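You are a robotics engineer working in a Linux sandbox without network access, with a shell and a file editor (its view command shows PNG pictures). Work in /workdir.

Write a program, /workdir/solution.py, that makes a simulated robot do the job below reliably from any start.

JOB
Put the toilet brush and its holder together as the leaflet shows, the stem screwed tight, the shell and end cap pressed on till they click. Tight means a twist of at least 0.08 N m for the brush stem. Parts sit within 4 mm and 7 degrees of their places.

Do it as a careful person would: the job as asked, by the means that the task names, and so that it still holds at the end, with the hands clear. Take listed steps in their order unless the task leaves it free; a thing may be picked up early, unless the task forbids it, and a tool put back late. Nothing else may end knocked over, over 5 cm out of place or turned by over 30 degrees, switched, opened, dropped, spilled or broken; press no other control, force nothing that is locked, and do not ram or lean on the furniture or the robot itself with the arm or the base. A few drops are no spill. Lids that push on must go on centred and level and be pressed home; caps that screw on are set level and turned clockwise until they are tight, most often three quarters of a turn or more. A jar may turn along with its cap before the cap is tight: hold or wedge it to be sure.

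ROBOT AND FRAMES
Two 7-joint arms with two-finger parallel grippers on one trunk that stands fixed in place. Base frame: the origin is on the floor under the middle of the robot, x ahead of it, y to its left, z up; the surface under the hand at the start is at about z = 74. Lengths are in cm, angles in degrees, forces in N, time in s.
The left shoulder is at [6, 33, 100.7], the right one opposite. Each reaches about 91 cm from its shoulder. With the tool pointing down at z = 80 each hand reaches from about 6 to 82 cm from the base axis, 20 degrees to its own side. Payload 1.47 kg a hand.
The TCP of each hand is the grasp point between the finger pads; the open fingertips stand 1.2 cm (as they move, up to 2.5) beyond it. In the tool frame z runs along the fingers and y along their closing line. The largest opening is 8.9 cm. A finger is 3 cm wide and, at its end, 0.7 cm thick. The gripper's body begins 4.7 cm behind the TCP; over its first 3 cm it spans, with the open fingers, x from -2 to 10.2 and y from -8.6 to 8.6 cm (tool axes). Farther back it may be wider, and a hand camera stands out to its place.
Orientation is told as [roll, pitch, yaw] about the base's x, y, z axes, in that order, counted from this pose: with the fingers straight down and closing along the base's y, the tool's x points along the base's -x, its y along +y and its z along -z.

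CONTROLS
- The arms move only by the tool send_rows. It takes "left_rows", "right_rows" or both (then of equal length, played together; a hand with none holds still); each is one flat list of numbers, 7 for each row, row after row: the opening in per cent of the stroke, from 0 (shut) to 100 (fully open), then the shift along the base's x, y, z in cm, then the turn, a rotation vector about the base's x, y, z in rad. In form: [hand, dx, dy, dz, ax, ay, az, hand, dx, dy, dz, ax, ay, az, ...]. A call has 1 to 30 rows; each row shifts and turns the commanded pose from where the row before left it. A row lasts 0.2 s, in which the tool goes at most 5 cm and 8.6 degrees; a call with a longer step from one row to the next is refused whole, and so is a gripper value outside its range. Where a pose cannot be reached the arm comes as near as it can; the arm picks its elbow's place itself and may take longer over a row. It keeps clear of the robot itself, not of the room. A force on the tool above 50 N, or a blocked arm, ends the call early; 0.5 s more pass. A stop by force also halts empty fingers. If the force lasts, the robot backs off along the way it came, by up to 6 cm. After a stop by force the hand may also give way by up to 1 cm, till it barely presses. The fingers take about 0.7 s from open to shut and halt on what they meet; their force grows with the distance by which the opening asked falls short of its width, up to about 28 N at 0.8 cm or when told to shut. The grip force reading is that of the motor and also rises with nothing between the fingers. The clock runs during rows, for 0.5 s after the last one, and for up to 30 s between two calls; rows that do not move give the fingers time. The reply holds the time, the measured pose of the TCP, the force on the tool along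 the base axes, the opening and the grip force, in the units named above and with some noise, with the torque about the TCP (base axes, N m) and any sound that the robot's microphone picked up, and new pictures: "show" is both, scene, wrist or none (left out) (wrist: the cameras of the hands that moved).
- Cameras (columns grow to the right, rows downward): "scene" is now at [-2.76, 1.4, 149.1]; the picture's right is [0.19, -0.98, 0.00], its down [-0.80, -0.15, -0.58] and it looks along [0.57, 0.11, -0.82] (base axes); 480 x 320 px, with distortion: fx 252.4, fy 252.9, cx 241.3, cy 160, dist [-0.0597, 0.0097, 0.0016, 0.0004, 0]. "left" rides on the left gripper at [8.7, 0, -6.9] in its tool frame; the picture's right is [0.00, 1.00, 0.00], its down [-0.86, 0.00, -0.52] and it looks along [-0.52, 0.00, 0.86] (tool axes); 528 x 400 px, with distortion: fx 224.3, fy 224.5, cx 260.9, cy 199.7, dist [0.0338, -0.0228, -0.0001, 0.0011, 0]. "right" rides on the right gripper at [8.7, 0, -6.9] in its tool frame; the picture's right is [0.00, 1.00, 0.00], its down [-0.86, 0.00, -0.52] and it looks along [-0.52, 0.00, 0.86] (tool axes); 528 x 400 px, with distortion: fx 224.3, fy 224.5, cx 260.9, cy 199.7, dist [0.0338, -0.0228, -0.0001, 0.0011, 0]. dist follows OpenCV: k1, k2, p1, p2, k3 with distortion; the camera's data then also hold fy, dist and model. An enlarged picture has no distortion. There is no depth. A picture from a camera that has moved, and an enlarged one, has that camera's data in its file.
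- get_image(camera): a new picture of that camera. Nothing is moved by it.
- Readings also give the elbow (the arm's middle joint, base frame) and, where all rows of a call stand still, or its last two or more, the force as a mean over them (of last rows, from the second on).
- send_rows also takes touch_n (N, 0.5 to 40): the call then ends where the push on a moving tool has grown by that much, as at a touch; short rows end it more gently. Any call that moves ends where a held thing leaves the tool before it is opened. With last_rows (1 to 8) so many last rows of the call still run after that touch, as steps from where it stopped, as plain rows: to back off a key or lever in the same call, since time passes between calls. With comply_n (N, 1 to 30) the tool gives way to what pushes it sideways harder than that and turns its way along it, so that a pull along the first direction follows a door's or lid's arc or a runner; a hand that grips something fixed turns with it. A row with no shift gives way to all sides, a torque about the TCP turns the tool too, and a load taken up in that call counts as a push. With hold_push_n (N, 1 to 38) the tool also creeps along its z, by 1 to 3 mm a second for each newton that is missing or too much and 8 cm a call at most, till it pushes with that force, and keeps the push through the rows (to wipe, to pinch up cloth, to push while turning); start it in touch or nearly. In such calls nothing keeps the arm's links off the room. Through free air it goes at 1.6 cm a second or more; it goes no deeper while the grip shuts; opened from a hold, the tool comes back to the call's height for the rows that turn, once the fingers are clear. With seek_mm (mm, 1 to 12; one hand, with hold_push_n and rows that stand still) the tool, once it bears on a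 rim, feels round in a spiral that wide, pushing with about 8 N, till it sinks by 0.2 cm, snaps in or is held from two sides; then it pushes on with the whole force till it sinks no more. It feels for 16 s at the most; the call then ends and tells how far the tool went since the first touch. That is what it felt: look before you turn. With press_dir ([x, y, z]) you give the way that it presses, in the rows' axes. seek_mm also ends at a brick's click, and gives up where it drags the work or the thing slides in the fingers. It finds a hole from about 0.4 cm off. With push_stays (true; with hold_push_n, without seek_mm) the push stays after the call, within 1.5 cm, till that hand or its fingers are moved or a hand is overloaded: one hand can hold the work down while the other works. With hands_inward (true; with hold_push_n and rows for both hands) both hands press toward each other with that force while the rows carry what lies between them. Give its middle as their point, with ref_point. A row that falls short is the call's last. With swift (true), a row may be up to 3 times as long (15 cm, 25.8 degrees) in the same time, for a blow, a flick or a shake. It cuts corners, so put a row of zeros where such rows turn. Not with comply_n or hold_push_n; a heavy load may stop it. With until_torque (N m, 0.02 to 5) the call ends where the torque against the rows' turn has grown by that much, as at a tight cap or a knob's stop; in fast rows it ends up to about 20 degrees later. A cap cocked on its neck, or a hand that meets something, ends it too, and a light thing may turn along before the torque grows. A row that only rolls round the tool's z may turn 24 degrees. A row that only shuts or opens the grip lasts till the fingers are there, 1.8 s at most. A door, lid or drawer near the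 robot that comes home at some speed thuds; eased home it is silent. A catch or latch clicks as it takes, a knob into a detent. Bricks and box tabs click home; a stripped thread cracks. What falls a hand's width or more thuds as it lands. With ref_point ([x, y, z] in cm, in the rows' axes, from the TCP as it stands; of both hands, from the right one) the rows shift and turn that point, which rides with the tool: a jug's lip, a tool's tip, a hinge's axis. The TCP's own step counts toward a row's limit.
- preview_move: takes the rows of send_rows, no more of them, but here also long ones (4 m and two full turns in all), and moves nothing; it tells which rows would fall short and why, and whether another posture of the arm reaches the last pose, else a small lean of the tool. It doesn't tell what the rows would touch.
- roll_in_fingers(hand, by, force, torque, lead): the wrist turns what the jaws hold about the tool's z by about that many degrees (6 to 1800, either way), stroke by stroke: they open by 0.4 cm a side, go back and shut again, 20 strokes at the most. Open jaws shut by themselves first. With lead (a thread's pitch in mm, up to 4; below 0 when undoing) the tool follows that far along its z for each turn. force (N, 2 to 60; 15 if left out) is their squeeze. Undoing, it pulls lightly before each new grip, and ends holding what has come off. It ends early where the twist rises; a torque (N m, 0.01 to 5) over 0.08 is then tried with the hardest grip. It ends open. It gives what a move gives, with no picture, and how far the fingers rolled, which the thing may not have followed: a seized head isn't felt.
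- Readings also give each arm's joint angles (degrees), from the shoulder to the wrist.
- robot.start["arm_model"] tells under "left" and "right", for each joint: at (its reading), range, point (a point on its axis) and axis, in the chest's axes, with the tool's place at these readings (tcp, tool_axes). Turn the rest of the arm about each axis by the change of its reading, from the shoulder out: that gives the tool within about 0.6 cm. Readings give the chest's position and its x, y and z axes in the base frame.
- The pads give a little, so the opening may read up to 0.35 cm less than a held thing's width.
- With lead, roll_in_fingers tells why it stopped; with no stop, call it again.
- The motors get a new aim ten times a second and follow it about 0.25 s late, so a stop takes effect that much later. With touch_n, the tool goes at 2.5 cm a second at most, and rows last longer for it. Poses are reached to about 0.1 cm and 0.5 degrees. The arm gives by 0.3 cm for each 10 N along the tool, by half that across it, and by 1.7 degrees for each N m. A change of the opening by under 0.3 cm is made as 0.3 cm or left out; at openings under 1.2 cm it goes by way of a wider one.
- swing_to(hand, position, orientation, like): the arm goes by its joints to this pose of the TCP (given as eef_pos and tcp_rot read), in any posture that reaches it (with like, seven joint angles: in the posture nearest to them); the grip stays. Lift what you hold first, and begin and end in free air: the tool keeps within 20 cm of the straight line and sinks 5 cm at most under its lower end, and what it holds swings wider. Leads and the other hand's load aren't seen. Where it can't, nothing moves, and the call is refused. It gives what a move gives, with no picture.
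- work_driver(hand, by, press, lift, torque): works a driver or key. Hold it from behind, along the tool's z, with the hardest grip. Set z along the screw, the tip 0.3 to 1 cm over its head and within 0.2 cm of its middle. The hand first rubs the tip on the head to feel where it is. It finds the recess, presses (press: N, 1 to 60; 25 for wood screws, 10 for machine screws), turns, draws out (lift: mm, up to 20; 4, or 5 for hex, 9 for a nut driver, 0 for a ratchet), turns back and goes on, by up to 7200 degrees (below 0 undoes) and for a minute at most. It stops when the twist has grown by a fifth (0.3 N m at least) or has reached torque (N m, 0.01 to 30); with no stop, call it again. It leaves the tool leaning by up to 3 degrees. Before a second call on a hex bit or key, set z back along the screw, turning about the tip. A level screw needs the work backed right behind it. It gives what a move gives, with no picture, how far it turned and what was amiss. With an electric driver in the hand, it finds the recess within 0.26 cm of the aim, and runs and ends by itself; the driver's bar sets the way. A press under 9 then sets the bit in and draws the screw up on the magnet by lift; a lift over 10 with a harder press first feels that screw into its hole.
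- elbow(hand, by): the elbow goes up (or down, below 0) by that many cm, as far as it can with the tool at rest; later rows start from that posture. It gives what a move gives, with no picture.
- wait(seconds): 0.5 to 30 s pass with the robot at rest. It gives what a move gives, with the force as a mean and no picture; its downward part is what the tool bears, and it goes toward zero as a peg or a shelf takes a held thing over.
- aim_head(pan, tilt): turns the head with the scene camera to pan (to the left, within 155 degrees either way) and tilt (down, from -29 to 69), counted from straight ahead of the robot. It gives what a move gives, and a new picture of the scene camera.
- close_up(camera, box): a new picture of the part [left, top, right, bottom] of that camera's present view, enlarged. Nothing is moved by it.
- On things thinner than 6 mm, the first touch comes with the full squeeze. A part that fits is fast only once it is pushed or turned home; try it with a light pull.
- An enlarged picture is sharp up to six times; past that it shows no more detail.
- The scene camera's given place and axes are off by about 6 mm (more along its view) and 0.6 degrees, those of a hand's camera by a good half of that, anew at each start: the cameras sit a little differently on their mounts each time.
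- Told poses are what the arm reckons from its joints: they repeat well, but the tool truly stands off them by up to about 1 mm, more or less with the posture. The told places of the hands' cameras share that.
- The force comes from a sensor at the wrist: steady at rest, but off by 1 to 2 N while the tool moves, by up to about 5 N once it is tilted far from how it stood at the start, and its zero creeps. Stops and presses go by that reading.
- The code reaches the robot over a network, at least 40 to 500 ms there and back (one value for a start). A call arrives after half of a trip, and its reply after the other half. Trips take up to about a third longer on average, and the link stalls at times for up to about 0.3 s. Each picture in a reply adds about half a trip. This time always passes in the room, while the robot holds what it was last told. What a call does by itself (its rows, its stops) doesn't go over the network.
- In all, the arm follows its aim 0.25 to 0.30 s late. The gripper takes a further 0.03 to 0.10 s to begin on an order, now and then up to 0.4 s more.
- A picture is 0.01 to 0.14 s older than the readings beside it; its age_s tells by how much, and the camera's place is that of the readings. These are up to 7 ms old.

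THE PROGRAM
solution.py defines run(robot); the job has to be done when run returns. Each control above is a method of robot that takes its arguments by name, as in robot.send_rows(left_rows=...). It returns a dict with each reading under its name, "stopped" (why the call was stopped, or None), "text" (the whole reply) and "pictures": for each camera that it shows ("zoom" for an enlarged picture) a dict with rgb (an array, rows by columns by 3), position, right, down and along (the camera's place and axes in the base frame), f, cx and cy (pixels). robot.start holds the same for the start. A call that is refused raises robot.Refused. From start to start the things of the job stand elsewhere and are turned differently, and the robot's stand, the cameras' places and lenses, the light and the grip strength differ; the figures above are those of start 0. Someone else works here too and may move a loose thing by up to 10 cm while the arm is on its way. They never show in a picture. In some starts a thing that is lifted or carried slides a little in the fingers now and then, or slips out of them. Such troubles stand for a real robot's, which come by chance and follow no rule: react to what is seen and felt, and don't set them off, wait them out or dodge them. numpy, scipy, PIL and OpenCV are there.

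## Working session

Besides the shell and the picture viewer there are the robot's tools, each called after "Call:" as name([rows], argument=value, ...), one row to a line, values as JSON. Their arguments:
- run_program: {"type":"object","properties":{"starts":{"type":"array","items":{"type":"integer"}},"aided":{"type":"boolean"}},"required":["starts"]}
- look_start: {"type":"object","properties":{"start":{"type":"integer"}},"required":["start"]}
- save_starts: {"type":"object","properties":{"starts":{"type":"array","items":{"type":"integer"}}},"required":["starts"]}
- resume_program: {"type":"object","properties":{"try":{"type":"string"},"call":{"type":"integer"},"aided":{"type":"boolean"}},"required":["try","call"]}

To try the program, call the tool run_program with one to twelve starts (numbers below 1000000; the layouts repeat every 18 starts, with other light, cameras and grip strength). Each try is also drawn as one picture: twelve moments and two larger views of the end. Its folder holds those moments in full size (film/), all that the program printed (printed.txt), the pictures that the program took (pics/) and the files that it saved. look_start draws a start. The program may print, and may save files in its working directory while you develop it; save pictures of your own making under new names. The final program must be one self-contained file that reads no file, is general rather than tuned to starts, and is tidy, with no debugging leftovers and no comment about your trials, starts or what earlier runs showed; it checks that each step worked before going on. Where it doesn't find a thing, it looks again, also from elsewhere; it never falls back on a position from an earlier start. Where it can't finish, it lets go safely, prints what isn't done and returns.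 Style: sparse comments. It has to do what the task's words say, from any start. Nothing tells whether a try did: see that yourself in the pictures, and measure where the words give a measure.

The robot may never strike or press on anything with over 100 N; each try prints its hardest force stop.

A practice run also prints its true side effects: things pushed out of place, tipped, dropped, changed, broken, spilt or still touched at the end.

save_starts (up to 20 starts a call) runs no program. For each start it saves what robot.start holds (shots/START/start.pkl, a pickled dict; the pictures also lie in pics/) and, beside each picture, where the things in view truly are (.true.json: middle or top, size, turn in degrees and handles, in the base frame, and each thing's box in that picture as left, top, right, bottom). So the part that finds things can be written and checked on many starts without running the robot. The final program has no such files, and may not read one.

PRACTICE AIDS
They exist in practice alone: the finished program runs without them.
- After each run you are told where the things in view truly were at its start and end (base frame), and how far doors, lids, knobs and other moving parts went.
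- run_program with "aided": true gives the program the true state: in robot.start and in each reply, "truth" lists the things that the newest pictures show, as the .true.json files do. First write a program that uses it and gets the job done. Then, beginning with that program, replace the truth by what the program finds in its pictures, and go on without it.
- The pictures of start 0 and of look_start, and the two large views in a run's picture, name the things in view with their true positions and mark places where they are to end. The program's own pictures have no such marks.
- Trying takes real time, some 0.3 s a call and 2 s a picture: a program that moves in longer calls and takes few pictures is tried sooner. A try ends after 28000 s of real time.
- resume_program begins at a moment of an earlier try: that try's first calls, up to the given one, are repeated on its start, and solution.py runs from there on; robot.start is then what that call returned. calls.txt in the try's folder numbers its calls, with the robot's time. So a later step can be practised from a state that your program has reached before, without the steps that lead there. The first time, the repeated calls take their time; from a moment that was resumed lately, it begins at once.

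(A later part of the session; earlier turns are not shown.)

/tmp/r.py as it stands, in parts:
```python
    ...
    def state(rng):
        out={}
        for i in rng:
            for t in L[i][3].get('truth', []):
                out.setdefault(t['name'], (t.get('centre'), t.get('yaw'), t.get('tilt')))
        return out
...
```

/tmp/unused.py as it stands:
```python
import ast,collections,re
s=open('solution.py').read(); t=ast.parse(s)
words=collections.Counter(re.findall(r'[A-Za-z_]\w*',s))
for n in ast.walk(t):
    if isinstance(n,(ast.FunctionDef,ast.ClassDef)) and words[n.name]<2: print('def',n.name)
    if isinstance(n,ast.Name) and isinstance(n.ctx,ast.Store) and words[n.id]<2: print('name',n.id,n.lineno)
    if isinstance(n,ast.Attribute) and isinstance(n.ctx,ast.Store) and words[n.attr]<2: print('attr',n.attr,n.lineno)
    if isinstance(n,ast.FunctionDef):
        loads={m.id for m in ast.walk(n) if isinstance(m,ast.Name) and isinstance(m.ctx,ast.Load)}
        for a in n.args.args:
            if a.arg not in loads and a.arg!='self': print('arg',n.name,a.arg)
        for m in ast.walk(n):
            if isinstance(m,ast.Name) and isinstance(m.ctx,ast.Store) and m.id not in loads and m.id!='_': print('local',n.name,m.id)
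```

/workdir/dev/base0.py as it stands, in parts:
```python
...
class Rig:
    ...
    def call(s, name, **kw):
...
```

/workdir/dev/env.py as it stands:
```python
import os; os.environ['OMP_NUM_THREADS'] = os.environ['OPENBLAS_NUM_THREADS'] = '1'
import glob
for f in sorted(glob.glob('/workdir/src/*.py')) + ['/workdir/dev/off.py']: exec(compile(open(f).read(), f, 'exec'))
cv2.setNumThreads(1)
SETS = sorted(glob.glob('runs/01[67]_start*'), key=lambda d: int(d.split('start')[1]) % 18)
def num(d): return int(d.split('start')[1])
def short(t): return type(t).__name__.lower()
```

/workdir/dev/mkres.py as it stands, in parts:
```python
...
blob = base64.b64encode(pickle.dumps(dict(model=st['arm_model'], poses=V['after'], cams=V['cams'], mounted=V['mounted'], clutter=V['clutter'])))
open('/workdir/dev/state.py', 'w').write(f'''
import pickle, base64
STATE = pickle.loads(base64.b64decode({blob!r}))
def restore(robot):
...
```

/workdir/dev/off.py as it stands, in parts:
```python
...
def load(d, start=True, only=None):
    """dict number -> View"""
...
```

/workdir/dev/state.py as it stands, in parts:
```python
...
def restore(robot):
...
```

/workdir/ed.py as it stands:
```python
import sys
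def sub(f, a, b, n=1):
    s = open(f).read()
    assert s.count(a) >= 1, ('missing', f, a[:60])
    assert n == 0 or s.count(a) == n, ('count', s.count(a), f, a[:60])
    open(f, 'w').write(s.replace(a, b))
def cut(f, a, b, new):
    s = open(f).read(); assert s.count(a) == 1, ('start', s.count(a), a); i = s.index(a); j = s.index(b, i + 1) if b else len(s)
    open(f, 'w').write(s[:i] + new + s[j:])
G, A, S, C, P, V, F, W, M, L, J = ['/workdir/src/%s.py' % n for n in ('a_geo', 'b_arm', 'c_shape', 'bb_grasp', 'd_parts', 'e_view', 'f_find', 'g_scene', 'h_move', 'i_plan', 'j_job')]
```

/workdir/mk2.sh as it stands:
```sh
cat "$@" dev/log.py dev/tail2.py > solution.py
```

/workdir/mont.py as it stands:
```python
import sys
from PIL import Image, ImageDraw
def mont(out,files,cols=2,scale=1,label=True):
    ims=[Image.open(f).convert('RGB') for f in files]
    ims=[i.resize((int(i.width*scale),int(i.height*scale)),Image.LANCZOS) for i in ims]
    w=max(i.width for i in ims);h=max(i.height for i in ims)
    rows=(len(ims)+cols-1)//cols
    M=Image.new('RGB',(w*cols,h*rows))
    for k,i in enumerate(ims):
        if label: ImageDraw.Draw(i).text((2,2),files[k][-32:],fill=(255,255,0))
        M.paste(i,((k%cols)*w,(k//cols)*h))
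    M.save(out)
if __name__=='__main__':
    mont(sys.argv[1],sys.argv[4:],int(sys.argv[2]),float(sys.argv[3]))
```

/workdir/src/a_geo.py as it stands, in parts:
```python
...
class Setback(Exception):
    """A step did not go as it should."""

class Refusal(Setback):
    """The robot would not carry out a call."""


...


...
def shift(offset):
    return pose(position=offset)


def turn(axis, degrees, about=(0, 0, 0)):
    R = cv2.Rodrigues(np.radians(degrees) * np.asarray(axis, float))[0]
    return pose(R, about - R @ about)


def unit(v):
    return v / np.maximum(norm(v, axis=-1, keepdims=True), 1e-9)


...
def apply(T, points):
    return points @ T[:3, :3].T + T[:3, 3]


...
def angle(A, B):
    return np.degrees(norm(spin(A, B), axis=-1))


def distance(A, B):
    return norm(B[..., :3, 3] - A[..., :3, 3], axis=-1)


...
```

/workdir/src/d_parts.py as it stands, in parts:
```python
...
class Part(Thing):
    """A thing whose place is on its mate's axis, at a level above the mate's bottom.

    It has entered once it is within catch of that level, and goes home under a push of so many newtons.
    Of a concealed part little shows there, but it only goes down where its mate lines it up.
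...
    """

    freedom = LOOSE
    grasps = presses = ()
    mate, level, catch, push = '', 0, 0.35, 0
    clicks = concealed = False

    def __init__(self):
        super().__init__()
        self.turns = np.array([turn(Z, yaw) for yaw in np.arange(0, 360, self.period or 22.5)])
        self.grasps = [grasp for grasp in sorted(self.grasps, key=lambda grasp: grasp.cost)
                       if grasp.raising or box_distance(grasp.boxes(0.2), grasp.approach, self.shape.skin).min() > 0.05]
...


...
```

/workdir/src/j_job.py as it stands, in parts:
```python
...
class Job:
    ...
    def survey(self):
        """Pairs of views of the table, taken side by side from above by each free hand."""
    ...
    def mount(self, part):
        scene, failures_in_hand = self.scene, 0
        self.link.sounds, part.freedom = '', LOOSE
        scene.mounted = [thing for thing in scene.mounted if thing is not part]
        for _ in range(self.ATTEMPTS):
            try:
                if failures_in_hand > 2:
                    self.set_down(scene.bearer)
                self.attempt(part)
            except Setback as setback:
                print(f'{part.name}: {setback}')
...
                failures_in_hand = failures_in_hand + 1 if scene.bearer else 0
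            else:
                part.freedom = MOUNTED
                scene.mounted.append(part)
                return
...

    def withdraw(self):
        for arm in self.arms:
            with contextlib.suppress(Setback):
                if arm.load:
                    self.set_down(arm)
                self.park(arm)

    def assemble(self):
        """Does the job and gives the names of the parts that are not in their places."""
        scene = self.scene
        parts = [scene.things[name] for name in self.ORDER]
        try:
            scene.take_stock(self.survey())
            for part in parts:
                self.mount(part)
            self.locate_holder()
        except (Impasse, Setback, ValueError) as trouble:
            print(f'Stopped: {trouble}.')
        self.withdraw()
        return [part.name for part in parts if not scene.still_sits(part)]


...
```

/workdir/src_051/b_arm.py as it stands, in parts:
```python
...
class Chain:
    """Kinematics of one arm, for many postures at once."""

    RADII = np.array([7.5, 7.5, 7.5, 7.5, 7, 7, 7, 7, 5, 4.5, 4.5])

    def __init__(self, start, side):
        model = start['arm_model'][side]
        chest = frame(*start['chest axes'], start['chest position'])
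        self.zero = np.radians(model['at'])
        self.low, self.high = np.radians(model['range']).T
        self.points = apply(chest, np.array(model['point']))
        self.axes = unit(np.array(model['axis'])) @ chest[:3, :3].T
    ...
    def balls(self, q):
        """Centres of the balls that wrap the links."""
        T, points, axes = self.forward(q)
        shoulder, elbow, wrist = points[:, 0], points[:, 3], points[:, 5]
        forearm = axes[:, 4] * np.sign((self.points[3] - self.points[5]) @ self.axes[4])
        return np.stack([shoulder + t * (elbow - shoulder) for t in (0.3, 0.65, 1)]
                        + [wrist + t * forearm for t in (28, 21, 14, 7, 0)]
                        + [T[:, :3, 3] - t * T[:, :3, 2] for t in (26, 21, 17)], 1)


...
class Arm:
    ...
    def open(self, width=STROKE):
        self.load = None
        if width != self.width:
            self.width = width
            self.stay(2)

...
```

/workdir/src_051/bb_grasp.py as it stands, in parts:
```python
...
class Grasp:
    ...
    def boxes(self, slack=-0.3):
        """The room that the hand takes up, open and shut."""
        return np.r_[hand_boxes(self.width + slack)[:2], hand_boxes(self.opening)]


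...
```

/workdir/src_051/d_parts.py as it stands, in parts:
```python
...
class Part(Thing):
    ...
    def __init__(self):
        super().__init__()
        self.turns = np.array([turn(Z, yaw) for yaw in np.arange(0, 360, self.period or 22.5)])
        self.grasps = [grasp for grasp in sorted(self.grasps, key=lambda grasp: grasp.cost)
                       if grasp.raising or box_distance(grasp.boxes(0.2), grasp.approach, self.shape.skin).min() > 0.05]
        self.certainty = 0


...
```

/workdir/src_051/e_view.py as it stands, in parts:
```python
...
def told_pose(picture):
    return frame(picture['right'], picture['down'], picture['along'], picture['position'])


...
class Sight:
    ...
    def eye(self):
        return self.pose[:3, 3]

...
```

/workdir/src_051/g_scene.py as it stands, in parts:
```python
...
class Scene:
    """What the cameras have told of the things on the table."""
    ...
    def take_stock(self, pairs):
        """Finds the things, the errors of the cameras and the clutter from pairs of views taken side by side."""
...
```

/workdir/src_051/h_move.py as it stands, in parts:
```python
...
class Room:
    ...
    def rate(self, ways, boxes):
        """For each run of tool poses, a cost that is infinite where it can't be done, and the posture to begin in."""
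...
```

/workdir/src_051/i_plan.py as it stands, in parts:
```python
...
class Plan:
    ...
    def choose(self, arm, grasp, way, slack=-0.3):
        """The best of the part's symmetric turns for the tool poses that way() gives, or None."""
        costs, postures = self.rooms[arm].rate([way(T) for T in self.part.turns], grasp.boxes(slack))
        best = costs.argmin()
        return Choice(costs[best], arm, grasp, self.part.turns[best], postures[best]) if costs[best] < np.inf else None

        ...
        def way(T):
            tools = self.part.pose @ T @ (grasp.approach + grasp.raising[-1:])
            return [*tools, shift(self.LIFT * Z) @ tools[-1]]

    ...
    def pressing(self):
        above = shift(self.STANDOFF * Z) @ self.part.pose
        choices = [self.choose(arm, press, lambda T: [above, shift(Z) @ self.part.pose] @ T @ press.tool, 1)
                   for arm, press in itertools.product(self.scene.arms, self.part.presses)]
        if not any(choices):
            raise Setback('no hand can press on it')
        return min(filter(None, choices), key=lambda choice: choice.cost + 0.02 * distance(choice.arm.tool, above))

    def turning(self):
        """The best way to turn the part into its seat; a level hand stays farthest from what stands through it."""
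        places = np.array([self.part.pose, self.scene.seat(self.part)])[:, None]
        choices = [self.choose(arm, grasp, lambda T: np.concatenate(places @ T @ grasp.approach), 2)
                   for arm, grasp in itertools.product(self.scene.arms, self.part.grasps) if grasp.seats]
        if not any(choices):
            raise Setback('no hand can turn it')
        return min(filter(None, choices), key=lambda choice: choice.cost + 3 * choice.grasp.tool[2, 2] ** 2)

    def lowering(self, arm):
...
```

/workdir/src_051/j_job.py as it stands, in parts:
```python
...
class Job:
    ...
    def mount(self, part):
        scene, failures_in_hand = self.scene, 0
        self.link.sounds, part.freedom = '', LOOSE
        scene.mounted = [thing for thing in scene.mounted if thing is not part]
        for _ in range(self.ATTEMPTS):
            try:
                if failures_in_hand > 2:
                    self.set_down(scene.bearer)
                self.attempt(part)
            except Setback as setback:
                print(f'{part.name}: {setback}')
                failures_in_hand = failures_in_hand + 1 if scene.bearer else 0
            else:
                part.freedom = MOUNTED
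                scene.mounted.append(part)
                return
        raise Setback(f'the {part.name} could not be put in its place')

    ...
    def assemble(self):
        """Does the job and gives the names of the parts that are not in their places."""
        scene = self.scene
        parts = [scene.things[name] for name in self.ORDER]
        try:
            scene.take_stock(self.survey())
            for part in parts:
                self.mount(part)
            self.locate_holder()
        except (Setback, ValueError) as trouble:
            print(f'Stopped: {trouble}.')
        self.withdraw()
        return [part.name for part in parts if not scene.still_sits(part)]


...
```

```bash
cd /workdir && diff -rq src src_051; cat > /tmp/e.py <<'E'
from ed import *
sub(G, '''class Refusal(Setback):
    """The robot would not carry out a call."""
''', '''class Refusal(Setback):
    """The robot would not carry out a call."""


class Impasse(Exception):
    """A step has failed too often to be tried again."""
''')
sub(P, '''    Of a concealed part little shows there, but it only goes down where its mate lines it up.
''', '''    Of a concealed part little shows there, but it only goes down where its mate lines it up.
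    Its dead ends are the tool poses in which work on it has met a setback.
''')
sub(P, '''        self.certainty = 0
''', '''        self.certainty, self.dead_ends = 0, []
''')
sub(L, '''        costs, postures = self.rooms[arm].rate([way(T) for T in self.part.turns], grasp.boxes(slack))
''', '''        ways = np.array([way(T) for T in self.part.turns])
        costs, postures = self.rooms[arm].rate(ways, grasp.boxes(slack))
        for tool in self.part.dead_ends:
            costs += 0.7 * ((distance(tool, ways[:, 0]) < 4) & (angle(tool, ways[:, 0]) < 35))
''')
sub(L, '''        """The best way to turn the part into its seat; a level hand stays farthest from what stands through it."""
''', '''        """The best way to turn the part into its seat: with the hand level, clear of the stem, and its camera up."""
''')
sub(L, '''        return min(filter(None, choices), key=lambda choice: choice.cost + 3 * choice.grasp.tool[2, 2] ** 2)
''', '''        return min(filter(None, choices),
                   key=lambda choice: choice.cost + 3 * choice.grasp.tool[2, 2] ** 2 - 0.4 * choice.grasp.tool[2, 0])
''')
sub(J, '''                print(f'{part.name}: {setback}')
''', '''                print(f'{part.name}: {setback}')
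                part.dead_ends += [arm.tool for arm in self.arms]
''')
sub(J, '''raise Setback(f'the {part.name} could not be put in its place')''', '''raise Impasse(f'the {part.name} could not be put in its place')''')
sub(J, '''except (Setback, ValueError) as trouble''', '''except (Impasse, Setback, ValueError) as trouble''')
E
PYTHONPATH=. python3 /tmp/e.py; cat dev/tail2.py; echo ---; cat dev/log.py; echo ---; cat dev/plan_all.sh; grep -l turning dev/*.py | grep -v final
```

```text
_run = run
def run(robot):
    t0 = time.process_time()
    pickle.dump({k: v for k, v in robot.start.items() if k != 'pictures'}, open('start.pkl', 'wb'))
    try: _run(robot)
    except Exception:
        import traceback; print(traceback.format_exc())
    pickle.dump(_LOG, open('log.pkl', 'wb')); pickle.dump(_VIS, open('vis.pkl', 'wb'))
    print('cpu', round(time.process_time() - t0), 'calls', len(_LOG))
    print(' ' * 2600)
---

import pickle, time
np.set_printoptions(precision=2, suppress=True, linewidth=170)
_call = Link.__call__
_LOG = []
def _logged(self, control, **kw):
    r = _call(self, control, **kw)
    pics = {k: {a: b for a, b in v.items() if a != 'rgb'} for k, v in r.get('pictures', {}).items()}
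    _LOG.append((len(_LOG) + 1, control, kw, {k: v for k, v in self.readings.items() if k not in ('pictures', 'arm_model', 'text')}, pics, r.get('heard'), r.get('stopped')))
    h = kw.get('hand') or ('left' if 'left_rows' in kw else 'right' if 'right_rows' in kw else None)
    if h:
        keys = ('time_s', 'left_', 'right_', 'chest', 'head pan', 'left joints allow', 'right joints allow')
        n = len(kw.get(h + '_rows', [])) // 7
        print(f' #{len(_LOG)} t{r.get("time_s"):.0f} {control[:4]}{n or ""} {h[0].upper()}', {k: v for k, v in kw.items() if 'rows' not in k and k not in ('hand', 'like', 'position', 'orientation')} or '', r.get(h + '_eef_pos'), r.get(h + '_tcp_rot'), 'F', r.get(h + '_ft_force'), 'op', r.get(h + '_opening'),
              ' | '.join(l for l in r['text'].split('\n') if not l.startswith(keys)))
    else:
        print(f' #{len(_LOG)} pic', control, kw.get('camera'))
    return r
Link.__call__ = _logged
_VIS = []
_N = dict(foot='holder foot', shell='holder shell', cup='drip cup', head='brush head', guard='splash guard', stem='brush stem', grip='handle grip', cap='end cap', rack='brush parts board', board='holder parts board', leaflet='brush leaflet')
_vinit = View.__init__
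def _vi(self, *a): _vinit(self, *a); self.n = len(_LOG)
View.__init__ = _vi
def _desc(sc, t, views):
    if t.pose is None: return f'{t.name} NONE'
    tr = [u for e in _LOG[-3:] for u in e[3].get('truth', []) if u['name'] == _N[t.name]]
    return f'{t.name} {t.middle} l{lean(t.pose):.0f} e{evidence(t, views, sc.found):.2f}/{evidence(t, views, sc.found, True):.2f}' + (f' err{(t.middle - tr[-1]["centre"]).round(1)}' if tr else '')
def _wrap(name):
    f = getattr(Scene, name)
    def g(self, things, views, *a, **k):
        before = {n: t.pose for n, t in self.things.items()}
        r = f(self, things, views, *a, **k); T = things if isinstance(things, list) else [things]
        _VIS.append(dict(fn=name, n=len(_LOG), things=[t.name for t in T], views=[v.n for v in views], before=before, after={n: t.pose for n, t in self.things.items()}, vposes=[v.pose for v in views],
                         cams={c.name: (c.error, c.table_tint) for c in self.cameras.values()}, mounted=[t.name for t in self.mounted], clutter=self.clutter, arm=getattr(a[0], 'side', None) if a else None))
        print(f'  V{len(_VIS) - 1} {name}', ''.join(v.camera.name[0] for v in views), ' ; '.join(_desc(self, t, views) for t in (T if len(T) < 3 or T[-1] not in self.mounted else [T[0], self.summit])))
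        return r
    setattr(Scene, name, g)
_wrap('measure'); _wrap('search')
def _trace(cls, name, show=lambda *a: ''):
    f = getattr(cls, name)
    def g(self, *a, **k):
        print(f'>> {name}', *[getattr(x, 'name', getattr(x, 'side', '')) for x in a])
        r = f(self, *a, **k)
        if s := show(self, r, *a): print(f'<< {name}', s)
        return r
    setattr(cls, name, g)
for _n in ('attempt', 'hand_over', 'insert', 'press', 'screw', 'survey', 'set_down'):
    if hasattr(Job, _n): _trace(Job, _n)
_trace(Job, 'take', lambda j, arm, part, c: f'{arm.side} c{c.grasp.cost:.1f} seats{c.grasp.seats} {c.grasp.tool[:3, 3]} {c.grasp.tool[:3, 2]}')
_insp = Scene.inspect
def _in(self, part, *a):
    r = _insp(self, part, *a)
    if part.reversible and r: print('  flip', part.name, part.pose[:3, 2], round(part.certainty, 3))
    return r
Scene.inspect = _in
---
(python dev/t9.py 0 1 2 3 4 5 6 7 > /tmp/a.txt 2>&1 & python dev/t9.py 8 9 10 12 13 14 15 > /tmp/b.txt 2>&1; wait); cat /tmp/a.txt /tmp/b.txt | grep -v -E '^   [a-z]+ \[. G c0\.[03] s1 dip[0-9] rel0 z[0-9]+\] [0-9]s' | sed 's/ swings / sw/; s/ rows / r/' | cut -c1-230
dev/t22.py
```

Call:
save_starts(starts=[1056])

```text
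shots/1056: start.pkl, pics/000_scene.true.json, pics/000_right.true.json, pics/000_left.true.json
```

```bash
cd /workdir && cat dev/t22.py; cat > dev/mkres1056.py <<'E'
import pickle, base64, re, glob
exec(''.join(open(f).read() for f in sorted(glob.glob('/workdir/src/*.py'))))
st = pickle.load(open('/workdir/shots/1056/start.pkl', 'rb'))
def at(x, y, z, yaw): return shift((x, y, z)) @ turn(Z, yaw)
poses = dict(foot=at(48.6, 15.7, 74, 50), shell=at(48.6, 15.7, 74.8, 50), cup=at(48.5, 15.7, 76.8, 48), head=at(48.5, 15.7, 77.2, 47),
             guard=at(48.5, 15.6, 86.55, 85), stem=at(48.5, 15.7, 90.05, 0), grip=at(53.8, -21.6, 74.8, 0), cap=at(32.3, 17.3, 74, 0),
             rack=at(39.9, -17.7, 74, -93), board=at(41.2, 45.3, 74, -94), leaflet=at(73.3, 17.3, 74, -90))
cams = {n: (np.eye(4), np.zeros(3)) for n in ('left', 'right', 'scene')}
blob = base64.b64encode(pickle.dumps(dict(model=st['arm_model'], poses=poses, cams=cams, mounted=['foot', 'shell', 'cup', 'head'], clutter=np.zeros((0, 3)))))
s = open('/workdir/dev/state.py').read()
open('/workdir/dev/state.py', 'w').write(re.sub(r"b64decode\(b'.*'\)", lambda m: f'b64decode({blob!r})', s))
E
python3 dev/mkres1056.py; cat > dev/y4.py <<'E'
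def run(robot):
    job = restore(robot); sc = job.scene
    search, Scene.search = Scene.search, lambda *a: True
    sc.take_stock(job.survey())
    Scene.search = search
    try: job.mount(sc.things['guard'])
    except (Setback, Impasse) as e: print('END', e)
    job.withdraw()
E
bash mk2.sh src/*.py dev/state.py dev/y4.py
```

```text
exec(open('dev/t13.py').read().split("if __name__")[0])
import time
for L in (0, 1, 2, 3, 4, 5, 6, 9, 12, 14):
    job, sc, part = setup(L, 'grip'); g = sc.things['guard']; seat = g.pose; sc.mounted.remove(g); out = []
    for yaw in (15, 45, 80, -40):
        g.pose = seat @ shift(0.7 * Z) @ turn(Z, yaw); t0 = time.time()
        try:
            c = Plan(sc, g).turning(); T = g.pose @ c.turn @ c.grasp.tool
            r = Room(sc, c.arm).route(g.pose @ c.turn @ c.grasp.approach[0], c.posture)
            out.append(f'{c.arm.side[0]} c{c.cost:.1f}/{c.grasp.cost:.1f} tilt{lean(T @ DOWN):.0f} cam{T[2, 0]:.1f} {r is not None} {time.time() - t0:.0f}s')
        except Setback as s: out.append(str(s))
    print(L, out, flush=True)
```

Call:
resume_program(try="051_start1056", call=378, aided=true)

```text
start 1056: the program ran to its end; ended at 850 s after 84 calls; force stops 0; side effects: none; picture: runs/053_start1056/film.png
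truly, at the start (base frame, cm): holder foot middle [48.5, 15.3, 74.9], turned -134.0 degrees; drip cup middle [45.2, 42.7, 79.6], turned -20.0 degrees; brush head middle [41.4, 1.3, 75.0], turned 17.0 degrees; splash guard middle [51.0, 52.5, 76.0], turned 1.0 degrees; handle grip middle [53.8, -21.6, 79.0], turned -81.0 degrees; holder shell middle [31.6, 28.2, 76.9], turned -160.0 degrees; brush stem middle [49.6, -23.8, 83.0], turned -93.0 degrees; end cap middle [32.3, 17.3, 75.0], turned 84.0 degrees; brush parts board middle [39.9, -17.7, 75.6], turned -93.0 degrees; brush leaflet middle [73.3, 17.3, 87.3], turned -90.0 degrees; holder parts board middle [41.2, 45.3, 74.5], turned -94.0 degrees; cistern block box middle [56.0, -33.5, 78.1], turned -86.0 degrees
truly, at the end (base frame, cm): holder foot middle [48.6, 15.7, 74.9], turned -130.0 degrees; drip cup middle [48.6, 15.7, 81.7], turned 48.0 degrees; brush head middle [48.5, 15.7, 84.2], turned 49.0 degrees; splash guard middle [48.6, 15.8, 87.0], turned 49.0 degrees; handle grip middle [53.8, -21.6, 79.0], turned -81.0 degrees; holder shell middle [48.6, 15.7, 80.1], turned 50.0 degrees; brush stem middle [48.5, 15.7, 98.3], turned -37.0 degrees; end cap middle [32.3, 17.3, 75.0], turned 84.0 degrees; cistern block box middle [56.0, -33.5, 78.1], turned -86.0 degrees; brush parts board middle [39.9, -17.7, 75.6], turned -93.0 degrees; yellow display tray left front ear middle [51.1, -48.9, 74.1], turned to 0.0 degrees (shut 90.0, open 0.0); holder parts board middle [41.2, 45.3, 74.5], turned -94.0 degrees; bleach ticket middle [48.6, 77.2, 77.1], turned -90.0 degrees; cistern block box middle [65.0, -33.0, 78.1], turned -96.0 degrees; small toilet cleaner bottle middle [61.5, 70.1, 82.9], turned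 78.0 degrees; yellow display tray left inner wall middle [60.5, -43.1, 74.1], turned to 0.0 degrees (shut 90.0, open 0.0)
truly, parts that move: yellow display tray left inner wall turns from 90 (shut) to 0 (open) degrees: 0 at the start, 0 to 0 on the way, 0 at the end; yellow display tray left front ear turns from 90 (shut) to 0 (open) degrees: 0 at the start, 0 to 0 on the way, 0 at the end; yellow display tray left wall top turns from 90 (shut) to 0 (open) degrees: 0 at the start, 0 to 0 on the way, 0 at the end; yellow display tray left outer wall turns from 90 (shut) to 0 (open) degrees: 0 at the start, 0 to 0 on the way, 0 at the end; yellow display tray left back ear turns from 90 (shut) to 0 (open) degrees: 0 at the start, 0 to 0 on the way, 0 at the end
```

```bash
cd /workdir && sed -n '/>> attempt/,$p' runs/053_start1056/printed.txt | grep -v ' pic ' | cut -c1-200 | head -50; python3 dev/t22.py
```

```text
>> attempt guard
  V0 measure lrs foot [48.62 15.69 74.92] l0 e0.98/1.02 err[ 0. -0.  0.] ; head [48.6  15.67 84.14] l1 e0.62/0.82 err[ 0.2  0.1 -0.1]
  V1 measure lrs grip [ 53.83 -21.76  79.05] l0 e1.02/1.05 err[ 0.  -0.2  0. ] ; cap [32.34 17.31 75.02] l1 e0.98/1.01 err[0. 0. 0.] ; stem [48.51 15.58 98.26] l0 e1.00/1.03 err[ 0.1 -0.  -0. ]
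  V2 measure lrs guard [48.52 15.63 87.78] l0 e1.01/1.04 err[ 0.  -0.1  0.1]
>> take guard 
 #58 t801 send2 L  [33.97, 60.2, 113.14] [-0.1, -24.2, -68.0] F [-0.7, 0.0, 0.6] op 5.15 
 #59 t804 swin L  [41.93, 50.82, 107.73] [-31.1, 2.7, -82.8] F [0.0, 0.7, 0.2] op 5.15 
 #60 t807 swin L  [50.45, 35.3, 108.69] [-46.5, 43.6, -111.2] F [0.2, 1.0, 0.0] op 5.15 
 #61 t810 swin L  [47.93, 7.87, 113.4] [92.7, 89.5, -1.5] F [-0.5, 0.5, 0.2] op 5.15 
 #62 t814 send16 L  [47.89, 7.62, 89.48] [110.8, 89.5, 16.2] F [-0.5, 0.6, 0.1] op 5.15 
  V3 measure ls guard [48.65 15.55 87.81] l0 e0.66/0.70 err[ 0.2 -0.2  0.1]
 #65 t817 send2 L  [48.03, 7.66, 89.47] [-87.1, 89.9, 178.8] F [-0.5, 0.6, 0.1] op 5.15 
 #66 t822 send18 L {'touch_n': 6} [48.47, 13.66, 89.45] [-74.7, 89.4, -169.2] F [-0.7, 0.5, 0.1] op 5.15 
 #67 t824 send2 L  [48.47, 13.65, 89.45] [-73.7, 89.5, -168.2] F [-0.6, 0.6, 0.0] op 2.83 
<< take left c2.6 seatsTrue [1.93 0.   2.85] [-1.  0. -0.]
  V4 measure l guard [48.79 15.56 87.81] l1 e0.37/0.60 err[ 0.2 -0.1  0.1] ; head [48.75 15.62 84.15] l1 e0.38/1.03 err[ 0.2  0.  -0. ]
 #69 t828 send5 L  [47.17, 14.35, 89.61] [59.3, 89.6, -71.8] F [-0.9, -0.2, 0.2] op 2.83 
 #70 t831 send6 L {'touch_n': 3} [47.24, 14.3, 88.76] [70.7, 89.7, -60.3] F [-0.9, -0.8, 1.8] op 2.83 
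 #71 t832 send2 L  [47.24, 14.29, 88.67] [70.1, 89.7, -60.9] F [-0.9, -0.4, 0.2] op 4.96 
 #72 t835 send7 L  [43.95, 10.63, 88.68] [56.7, 89.7, -74.4] F [-0.9, -0.2, 0.1] op 4.96 
 #73 t838 send8 L  [36.65, 14.92, 97.13] [49.2, 89.7, -82.0] F [-0.9, -0.1, -0.1] op 4.96 
 #74 t840 swin L  [37.46, 33.25, 104.39] [-20.5, 48.9, -101.3] F [-0.1, 0.7, -0.2] op 4.96 
 #75 t842 swin L  [35.59, 44.31, 109.53] [-18.5, 7.6, -78.3] F [-0.1, 0.7, 0.2] op 4.96 
 #76 t844 swin L  [33.91, 60.2, 113.18] [0.1, -23.7, -68.1] F [-0.4, -0.2, 0.3] op 4.96 
 #77 t846 send2 L  [33.88, 60.07, 113.08] [0.0, -24.2, -68.0] F [-0.5, 0.1, 0.2] op 4.96 
 #78 t848 send2 L  [33.89, 60.06, 113.07] [0.0, -24.2, -68.0] F [-0.5, 0.1, 0.4] op 8.85 
  V5 measure lrs guard [48.63 15.78 87.05] l0 e1.05/1.08 err[ 0. -0.  0.] ; head [48.61 15.73 84.14] l1 e0.99/1.24 err[ 0.1  0.  -0.1]
cpu 12 calls 81
                                                                                                                                                                                                        
0 ['l c0.6/2.2 tilt70 cam0.9 True 2s', 'l c1.2/2.2 tilt70 cam0.9 True 2s', 'l c1.8/2.2 tilt70 cam0.9 True 2s', 'r c0.5/2.2 tilt70 cam0.9 True 2s']
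1 ['r c0.2/2.2 tilt70 cam0.9 True 2s', 'r c0.4/2.2 tilt70 cam0.9 True 2s', 'l c1.4/2.2 tilt70 cam0.9 True 2s', 'l c1.4/2.6 tilt90 cam1.0 True 5s']
2 ['l c0.4/2.2 tilt70 cam0.9 True 3s', 'l c0.8/2.2 tilt70 cam0.9 True 2s', 'l c0.8/2.2 tilt70 cam0.9 True 2s', 'r c0.7/2.2 tilt70 cam0.9 True 1s']
3 ['r c0.2/2.2 tilt70 cam0.9 True 3s', 'r c0.4/2.2 tilt70 cam0.9 True 2s', 'l c2.2/2.2 tilt70 cam0.9 True 2s', 'r c1.1/2.2 tilt70 cam0.9 True 11s']
4 ['l c0.5/2.2 tilt70 cam0.9 True 4s', 'l c1.0/2.2 tilt70 cam0.9 True 3s', 'l c0.7/2.2 tilt70 cam0.9 True 2s', 'r c0.8/2.2 tilt70 cam0.9 True 2s']
5 ['l c1.2/2.6 tilt90 cam1.0 True 3s', 'l c0.5/2.2 tilt70 cam0.9 True 2s', 'l c1.4/2.2 tilt70 cam0.9 True 1s', 'l c0.7/2.2 tilt70 cam0.9 True 2s']
6 ['l c0.5/2.2 tilt70 cam0.9 True 4s', 'l c0.5/2.2 tilt70 cam0.9 True 4s', 'l c1.2/2.2 tilt70 cam0.9 True 4s', 'l c0.5/2.2 tilt70 cam0.9 True 2s']
9 ['l c0.4/2.2 tilt70 cam0.9 True 2s', 'l c0.5/2.2 tilt70 cam0.9 True 2s', 'l c0.8/2.2 tilt70 cam0.9 True 2s', 'l c1.1/2.2 tilt70 cam0.9 True 2s']
12 ['r c0.9/2.2 tilt70 cam0.9 True 2s', 'l c1.4/2.6 tilt90 cam1.0 False 3s', 'l c1.6/2.2 tilt70 cam0.9 True 2s', 'l c0.9/2.2 tilt70 cam0.9 True 3s']
14 ['r c0.4/2.2 tilt70 cam0.9 False 3s', 'r c0.4/2.2 tilt70 cam0.9 True 2s', 'r c0.5/2.2 tilt70 cam0.9 True 2s', 'l c0.6/2.2 tilt70 cam0.9 True 3s']
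```

```bash
cd /workdir; python3 dev/rp.py 053_start1056 V3 V4 2>&1 | tail -5; grep -h -A8 '>> take guard' runs/04[6-9]_*/printed.txt | grep -E 'V[0-9]+ measure' | awk '{for(i=1;i<=NF;i++) if($i ~ /^e[0-9]/){printf "%s:%s ", $3,$i; break}}'
```

```text
  File "<string>", line 19, in fake_job
  File "/workdir/dev/off.py", line 12, in readpic
    p = json.load(open(f[:-4] + '.json')); p['rgb'] = np.array(Image.open(f).convert('RGB')); return p
                  ~~~~^^^^^^^^^^^^^^^^^^
FileNotFoundError: [Errno 2] No such file or directory: 'runs/053_start1056/pics/000_scene.json'
lrs:e0.89/1.00 lrs:e1.00/1.03 lrs:e1.02/1.05 lrs:e1.06/1.09 lrs:e0.99/1.09 lrs:e0.94/0.97 lrs:e0.91/1.02 lrs:e1.05/1.08 lrs:e0.93/1.06 lrs:e0.73/0.76 lrs:e1.03/1.06 lrs:e0.85/0.96 lrs:e1.06/1.09 lrs:e1.03/1.07 lrs:e1.07/1.10 lrs:e0.95/1.02 lrs:e1.05/1.08 lrs:e0.92/1.00 lrs:e1.00/1.07 lrs:e0.96/0.99 lrs:e0.88/1.01 lrs:e1.04/1.09 lrs:e1.04/1.07 lrs:e0.90/1.02 lrs:e1.02/1.09 lrs:e1.06/1.09 lrs:e0.91/0.93 lrs:e0.72/0.75 lrs:e1.01/1.03 lrs:e1.04/1.07 lrs:e0.90/1.02 
```

View /workdir/pics/m1.png

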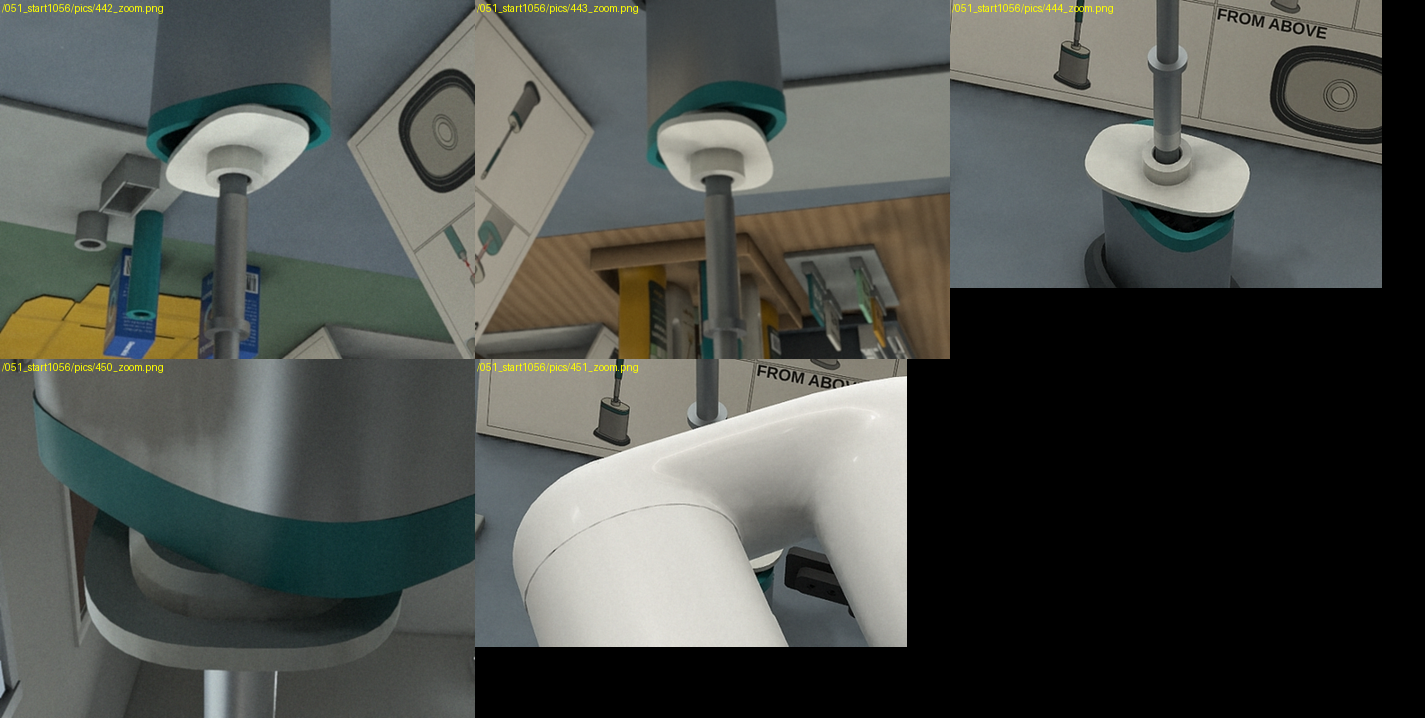

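```bash
cd /workdir && cat src/*.py > solution.py; ls runs/053_start1056/pics | grep png | tail -12 | tr '\n' ' '; python3 mont.py pics/m2.png 3 0.8 $(ls runs/053_start1056/pics/*.png | sort -t/ -k4 -n | tail -6 | head -3)
```

```text
484_zoom.png 485_zoom.png 486_zoom.png 487_zoom.png 488_zoom.png 489_zoom.png 495_zoom.png 496_zoom.png 500_zoom.png 512_zoom.png 513_zoom.png 514_zoom.png 
```

View /workdir/pics/m2.png

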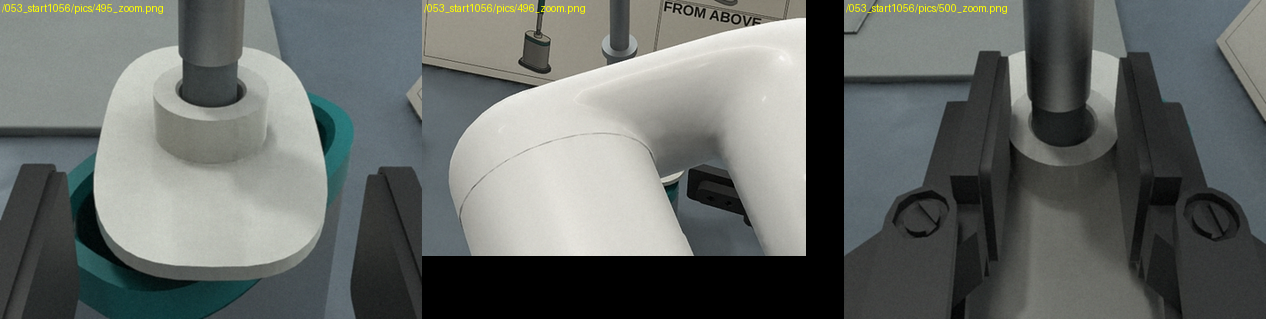

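```bash
cd /workdir && cat > dev/t50.py <<'E'
import pickle, glob, json
exec(''.join(open(f).read() for f in sorted(glob.glob('/workdir/src/*.py'))))
st = pickle.load(open('shots/1056/start.pkl', 'rb'))
log = pickle.load(open('runs/053_start1056/log.pkl', 'rb'))
ch = Chain(st, 'left')
e = log[63]; print(e[:3])
q = np.radians(e[3]['left_joint angles'])[None]; print(np.degrees(q))
p = e[4]['zoom']; T = told_pose(p)
im = cv2.imread('runs/053_start1056/pics/496_zoom.png'); im = cv2.copyMakeBorder(im, 300, 300, 300, 300, 0)
for b, r in zip(ch.balls(q)[0], Chain.RADII):
    l = apply(inv(T), b); c = l[:2] / l[2] * p['f'] + [p['cx'] + 300, p['cy'] + 300]
    cv2.circle(im, tuple(int(v) for v in c), int(r / l[2] * p['f']), (0, 0, 255), 1); print(b.round(1), round(p['f'] / l[2], 1))
cv2.imwrite('pics/m3.png', im)
E
python3 dev/t50.py
```

```text
(64, 'close_up', {'camera': 'scene', 'box': [198.73022913228493, 119.45181102237675, 278.73022913228493, 172.78514435571006]})
[[ 60.   63.4  -9.2  63.9 -49.  124.8 136.8]]
[ 10.5  25.7 103.2] 30.9
[ 15.7  17.2 106.2] 31.3
[ 21.    8.7 109.2] 31.7
[ 26.1   0.5 111.6] 31.8
[ 29.8  -3.7 107.4] 28.8
[ 33.4  -8.  103.2] 26.4
[ 37.  -12.3  99.1] 24.3
[ 40.7 -16.6  94.9] 22.6
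[ 45.8 -18.3  89.4] 20.4
[ 46.2 -13.3  89.4] 20.1
[46.5 -9.3 89.4] 19.9
```

View /workdir/pics/m3.png

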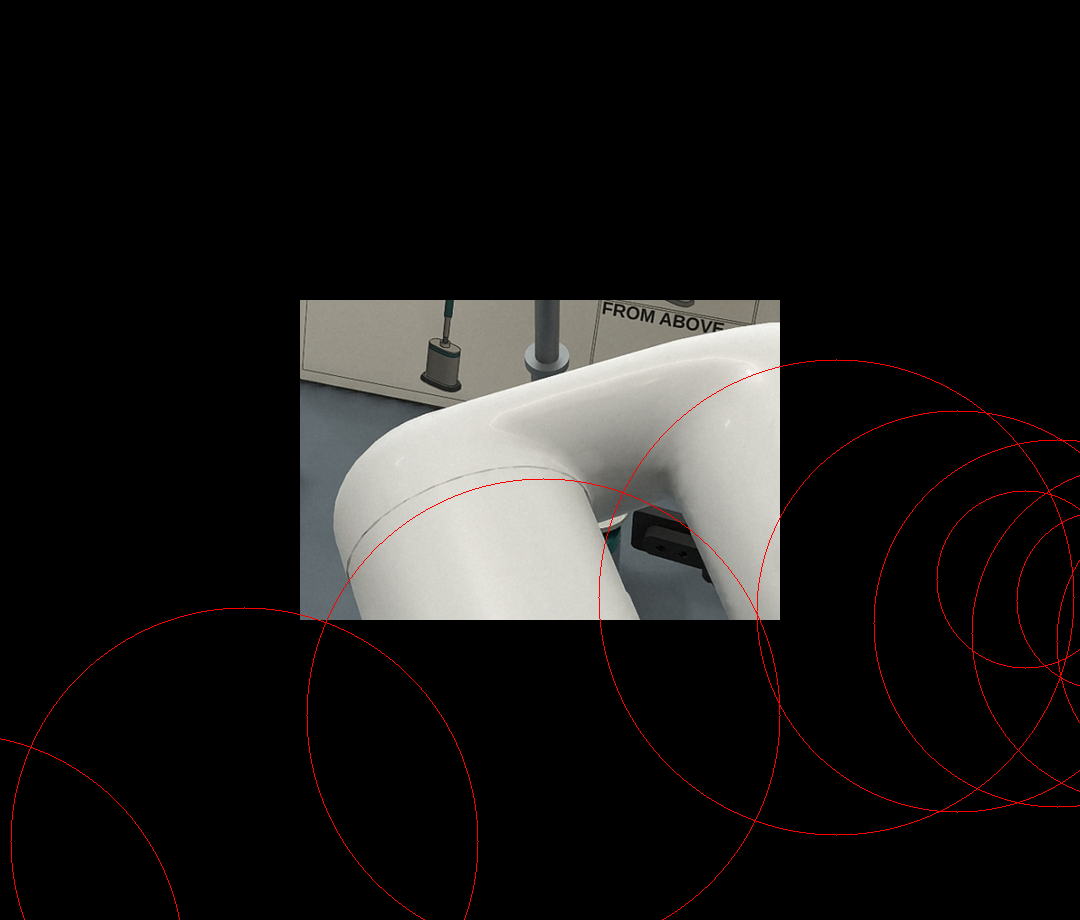

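```bash
cd /workdir; cat > /tmp/e.py <<'E'
from ed import *
sub(A, "RADII = np.array([7.5, 7.5, 7.5, 7.5, 7, 7, 7, 7, 5, 4.5, 4.5])", "RADII = np.array([7.5, 7.5, 7.5, 6, 6, 7.5, 7, 7, 7, 7, 5, 4.5, 4.5])")
sub(A, '''                        + [wrist + t * forearm for t in (28, 21, 14, 7, 0)]
''', '''                        + [elbow + 5.5 * axes[:, 3], 0.3 * elbow + 0.7 * (wrist + 28 * forearm) + 5 * axes[:, 3]]
                        + [wrist + t * forearm for t in (28, 21, 14, 7, 0)]
''')
E
PYTHONPATH=. python3 /tmp/e.py; cat > dev/t50.py <<'E'
import pickle, glob, json, os, sys
exec(''.join(open(f).read() for f in sorted(glob.glob('/workdir/src/*.py'))))
tiles = {'left': [], 'right': []}
def draw(f, p, ch, q):
    T = told_pose(p); im = cv2.imread(f)
    for k, (b, r) in enumerate(zip(ch.balls(q)[0], Chain.RADII)):
        d = unit(b - T[:3, 3]); u = unit(np.cross(d, X)); v = np.cross(d, u); t = np.linspace(0, 6.3, 60)[:, None]
        l = apply(inv(T), b + r * (np.cos(t) * u + np.sin(t) * v))
        if l[:, 2].min() > 1: cv2.polylines(im, [np.int32(l[:, :2] / l[:, 2:] * p['f'] + [p['cx'], p['cy']])], False, (255, 0, 0) if k in (3, 4) else (0, 0, 255), 1)
    return cv2.resize(im, (400, 267))
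st = pickle.load(open('shots/1056/start.pkl', 'rb')); e = pickle.load(open('runs/053_start1056/log.pkl', 'rb'))[63]
tiles['left'].append(draw('runs/053_start1056/pics/496_zoom.png', e[4]['zoom'], Chain(st, 'left'), np.radians(e[3]['left_joint angles'])[None]))
for run in sorted(glob.glob('runs/04[679]_*')):
    if not os.path.exists(run + '/log.pkl'): continue
    st = pickle.load(open(run + '/start.pkl', 'rb')); log = [e for e in pickle.load(open(run + '/log.pkl', 'rb')) if e[4]]
    fs = sorted([f for f in glob.glob(run + '/pics/*.png') if '/000_' not in f], key=lambda f: int(os.path.basename(f).split('_')[0]))
    if len(fs) != len(log): continue
    for side in tiles:
        ch = Chain(st, side)
        for e, f in zip(log, fs):
            p = list(e[4].values())[0]
            if e[2].get('camera') == side or len(tiles[side]) >= 6: continue
            q = np.radians(e[3][side + '_joint angles'])[None]; l = apply(inv(told_pose(p)), ch.balls(q)[0, 2])
            c = l[:2] / l[2] * p['f'] + [p['cx'], p['cy']]
            if l[2] > 5 and 60 < c[0] < 420 and 40 < c[1] < 300 and 6 < p['f'] / l[2]:
                tiles[side].append(draw(f, p, ch, q)); break
print({k: len(v) for k, v in tiles.items()})
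al = [t for v in tiles.values() for t in (v + [0 * tiles['left'][0]] * 6)[:6]]
cv2.imwrite('pics/m3.png', np.vstack([np.hstack(al[i:i + 3]) for i in range(0, 12, 3)]))
E
python3 dev/t50.py
```

```text
{'left': 1, 'right': 3}
```

View /workdir/pics/m3.png

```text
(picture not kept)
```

```bash
cd /workdir; cat src/*.py > solution.py; awk 'length>120' solution.py | wc -l; python3 /tmp/unused.py; timeout 560 bash dev/plan_all.sh > /tmp/pa.txt; grep -c . /tmp/a.txt /tmp/b.txt; grep -E 'FAIL|Error' /tmp/a.txt /tmp/b.txt | cut -c1-200; tail -2 /tmp/a.txt /tmp/b.txt 2>/dev/null | cut -c1-150
```

```text
0
def __call__
/tmp/a.txt:64
/tmp/b.txt:56
```

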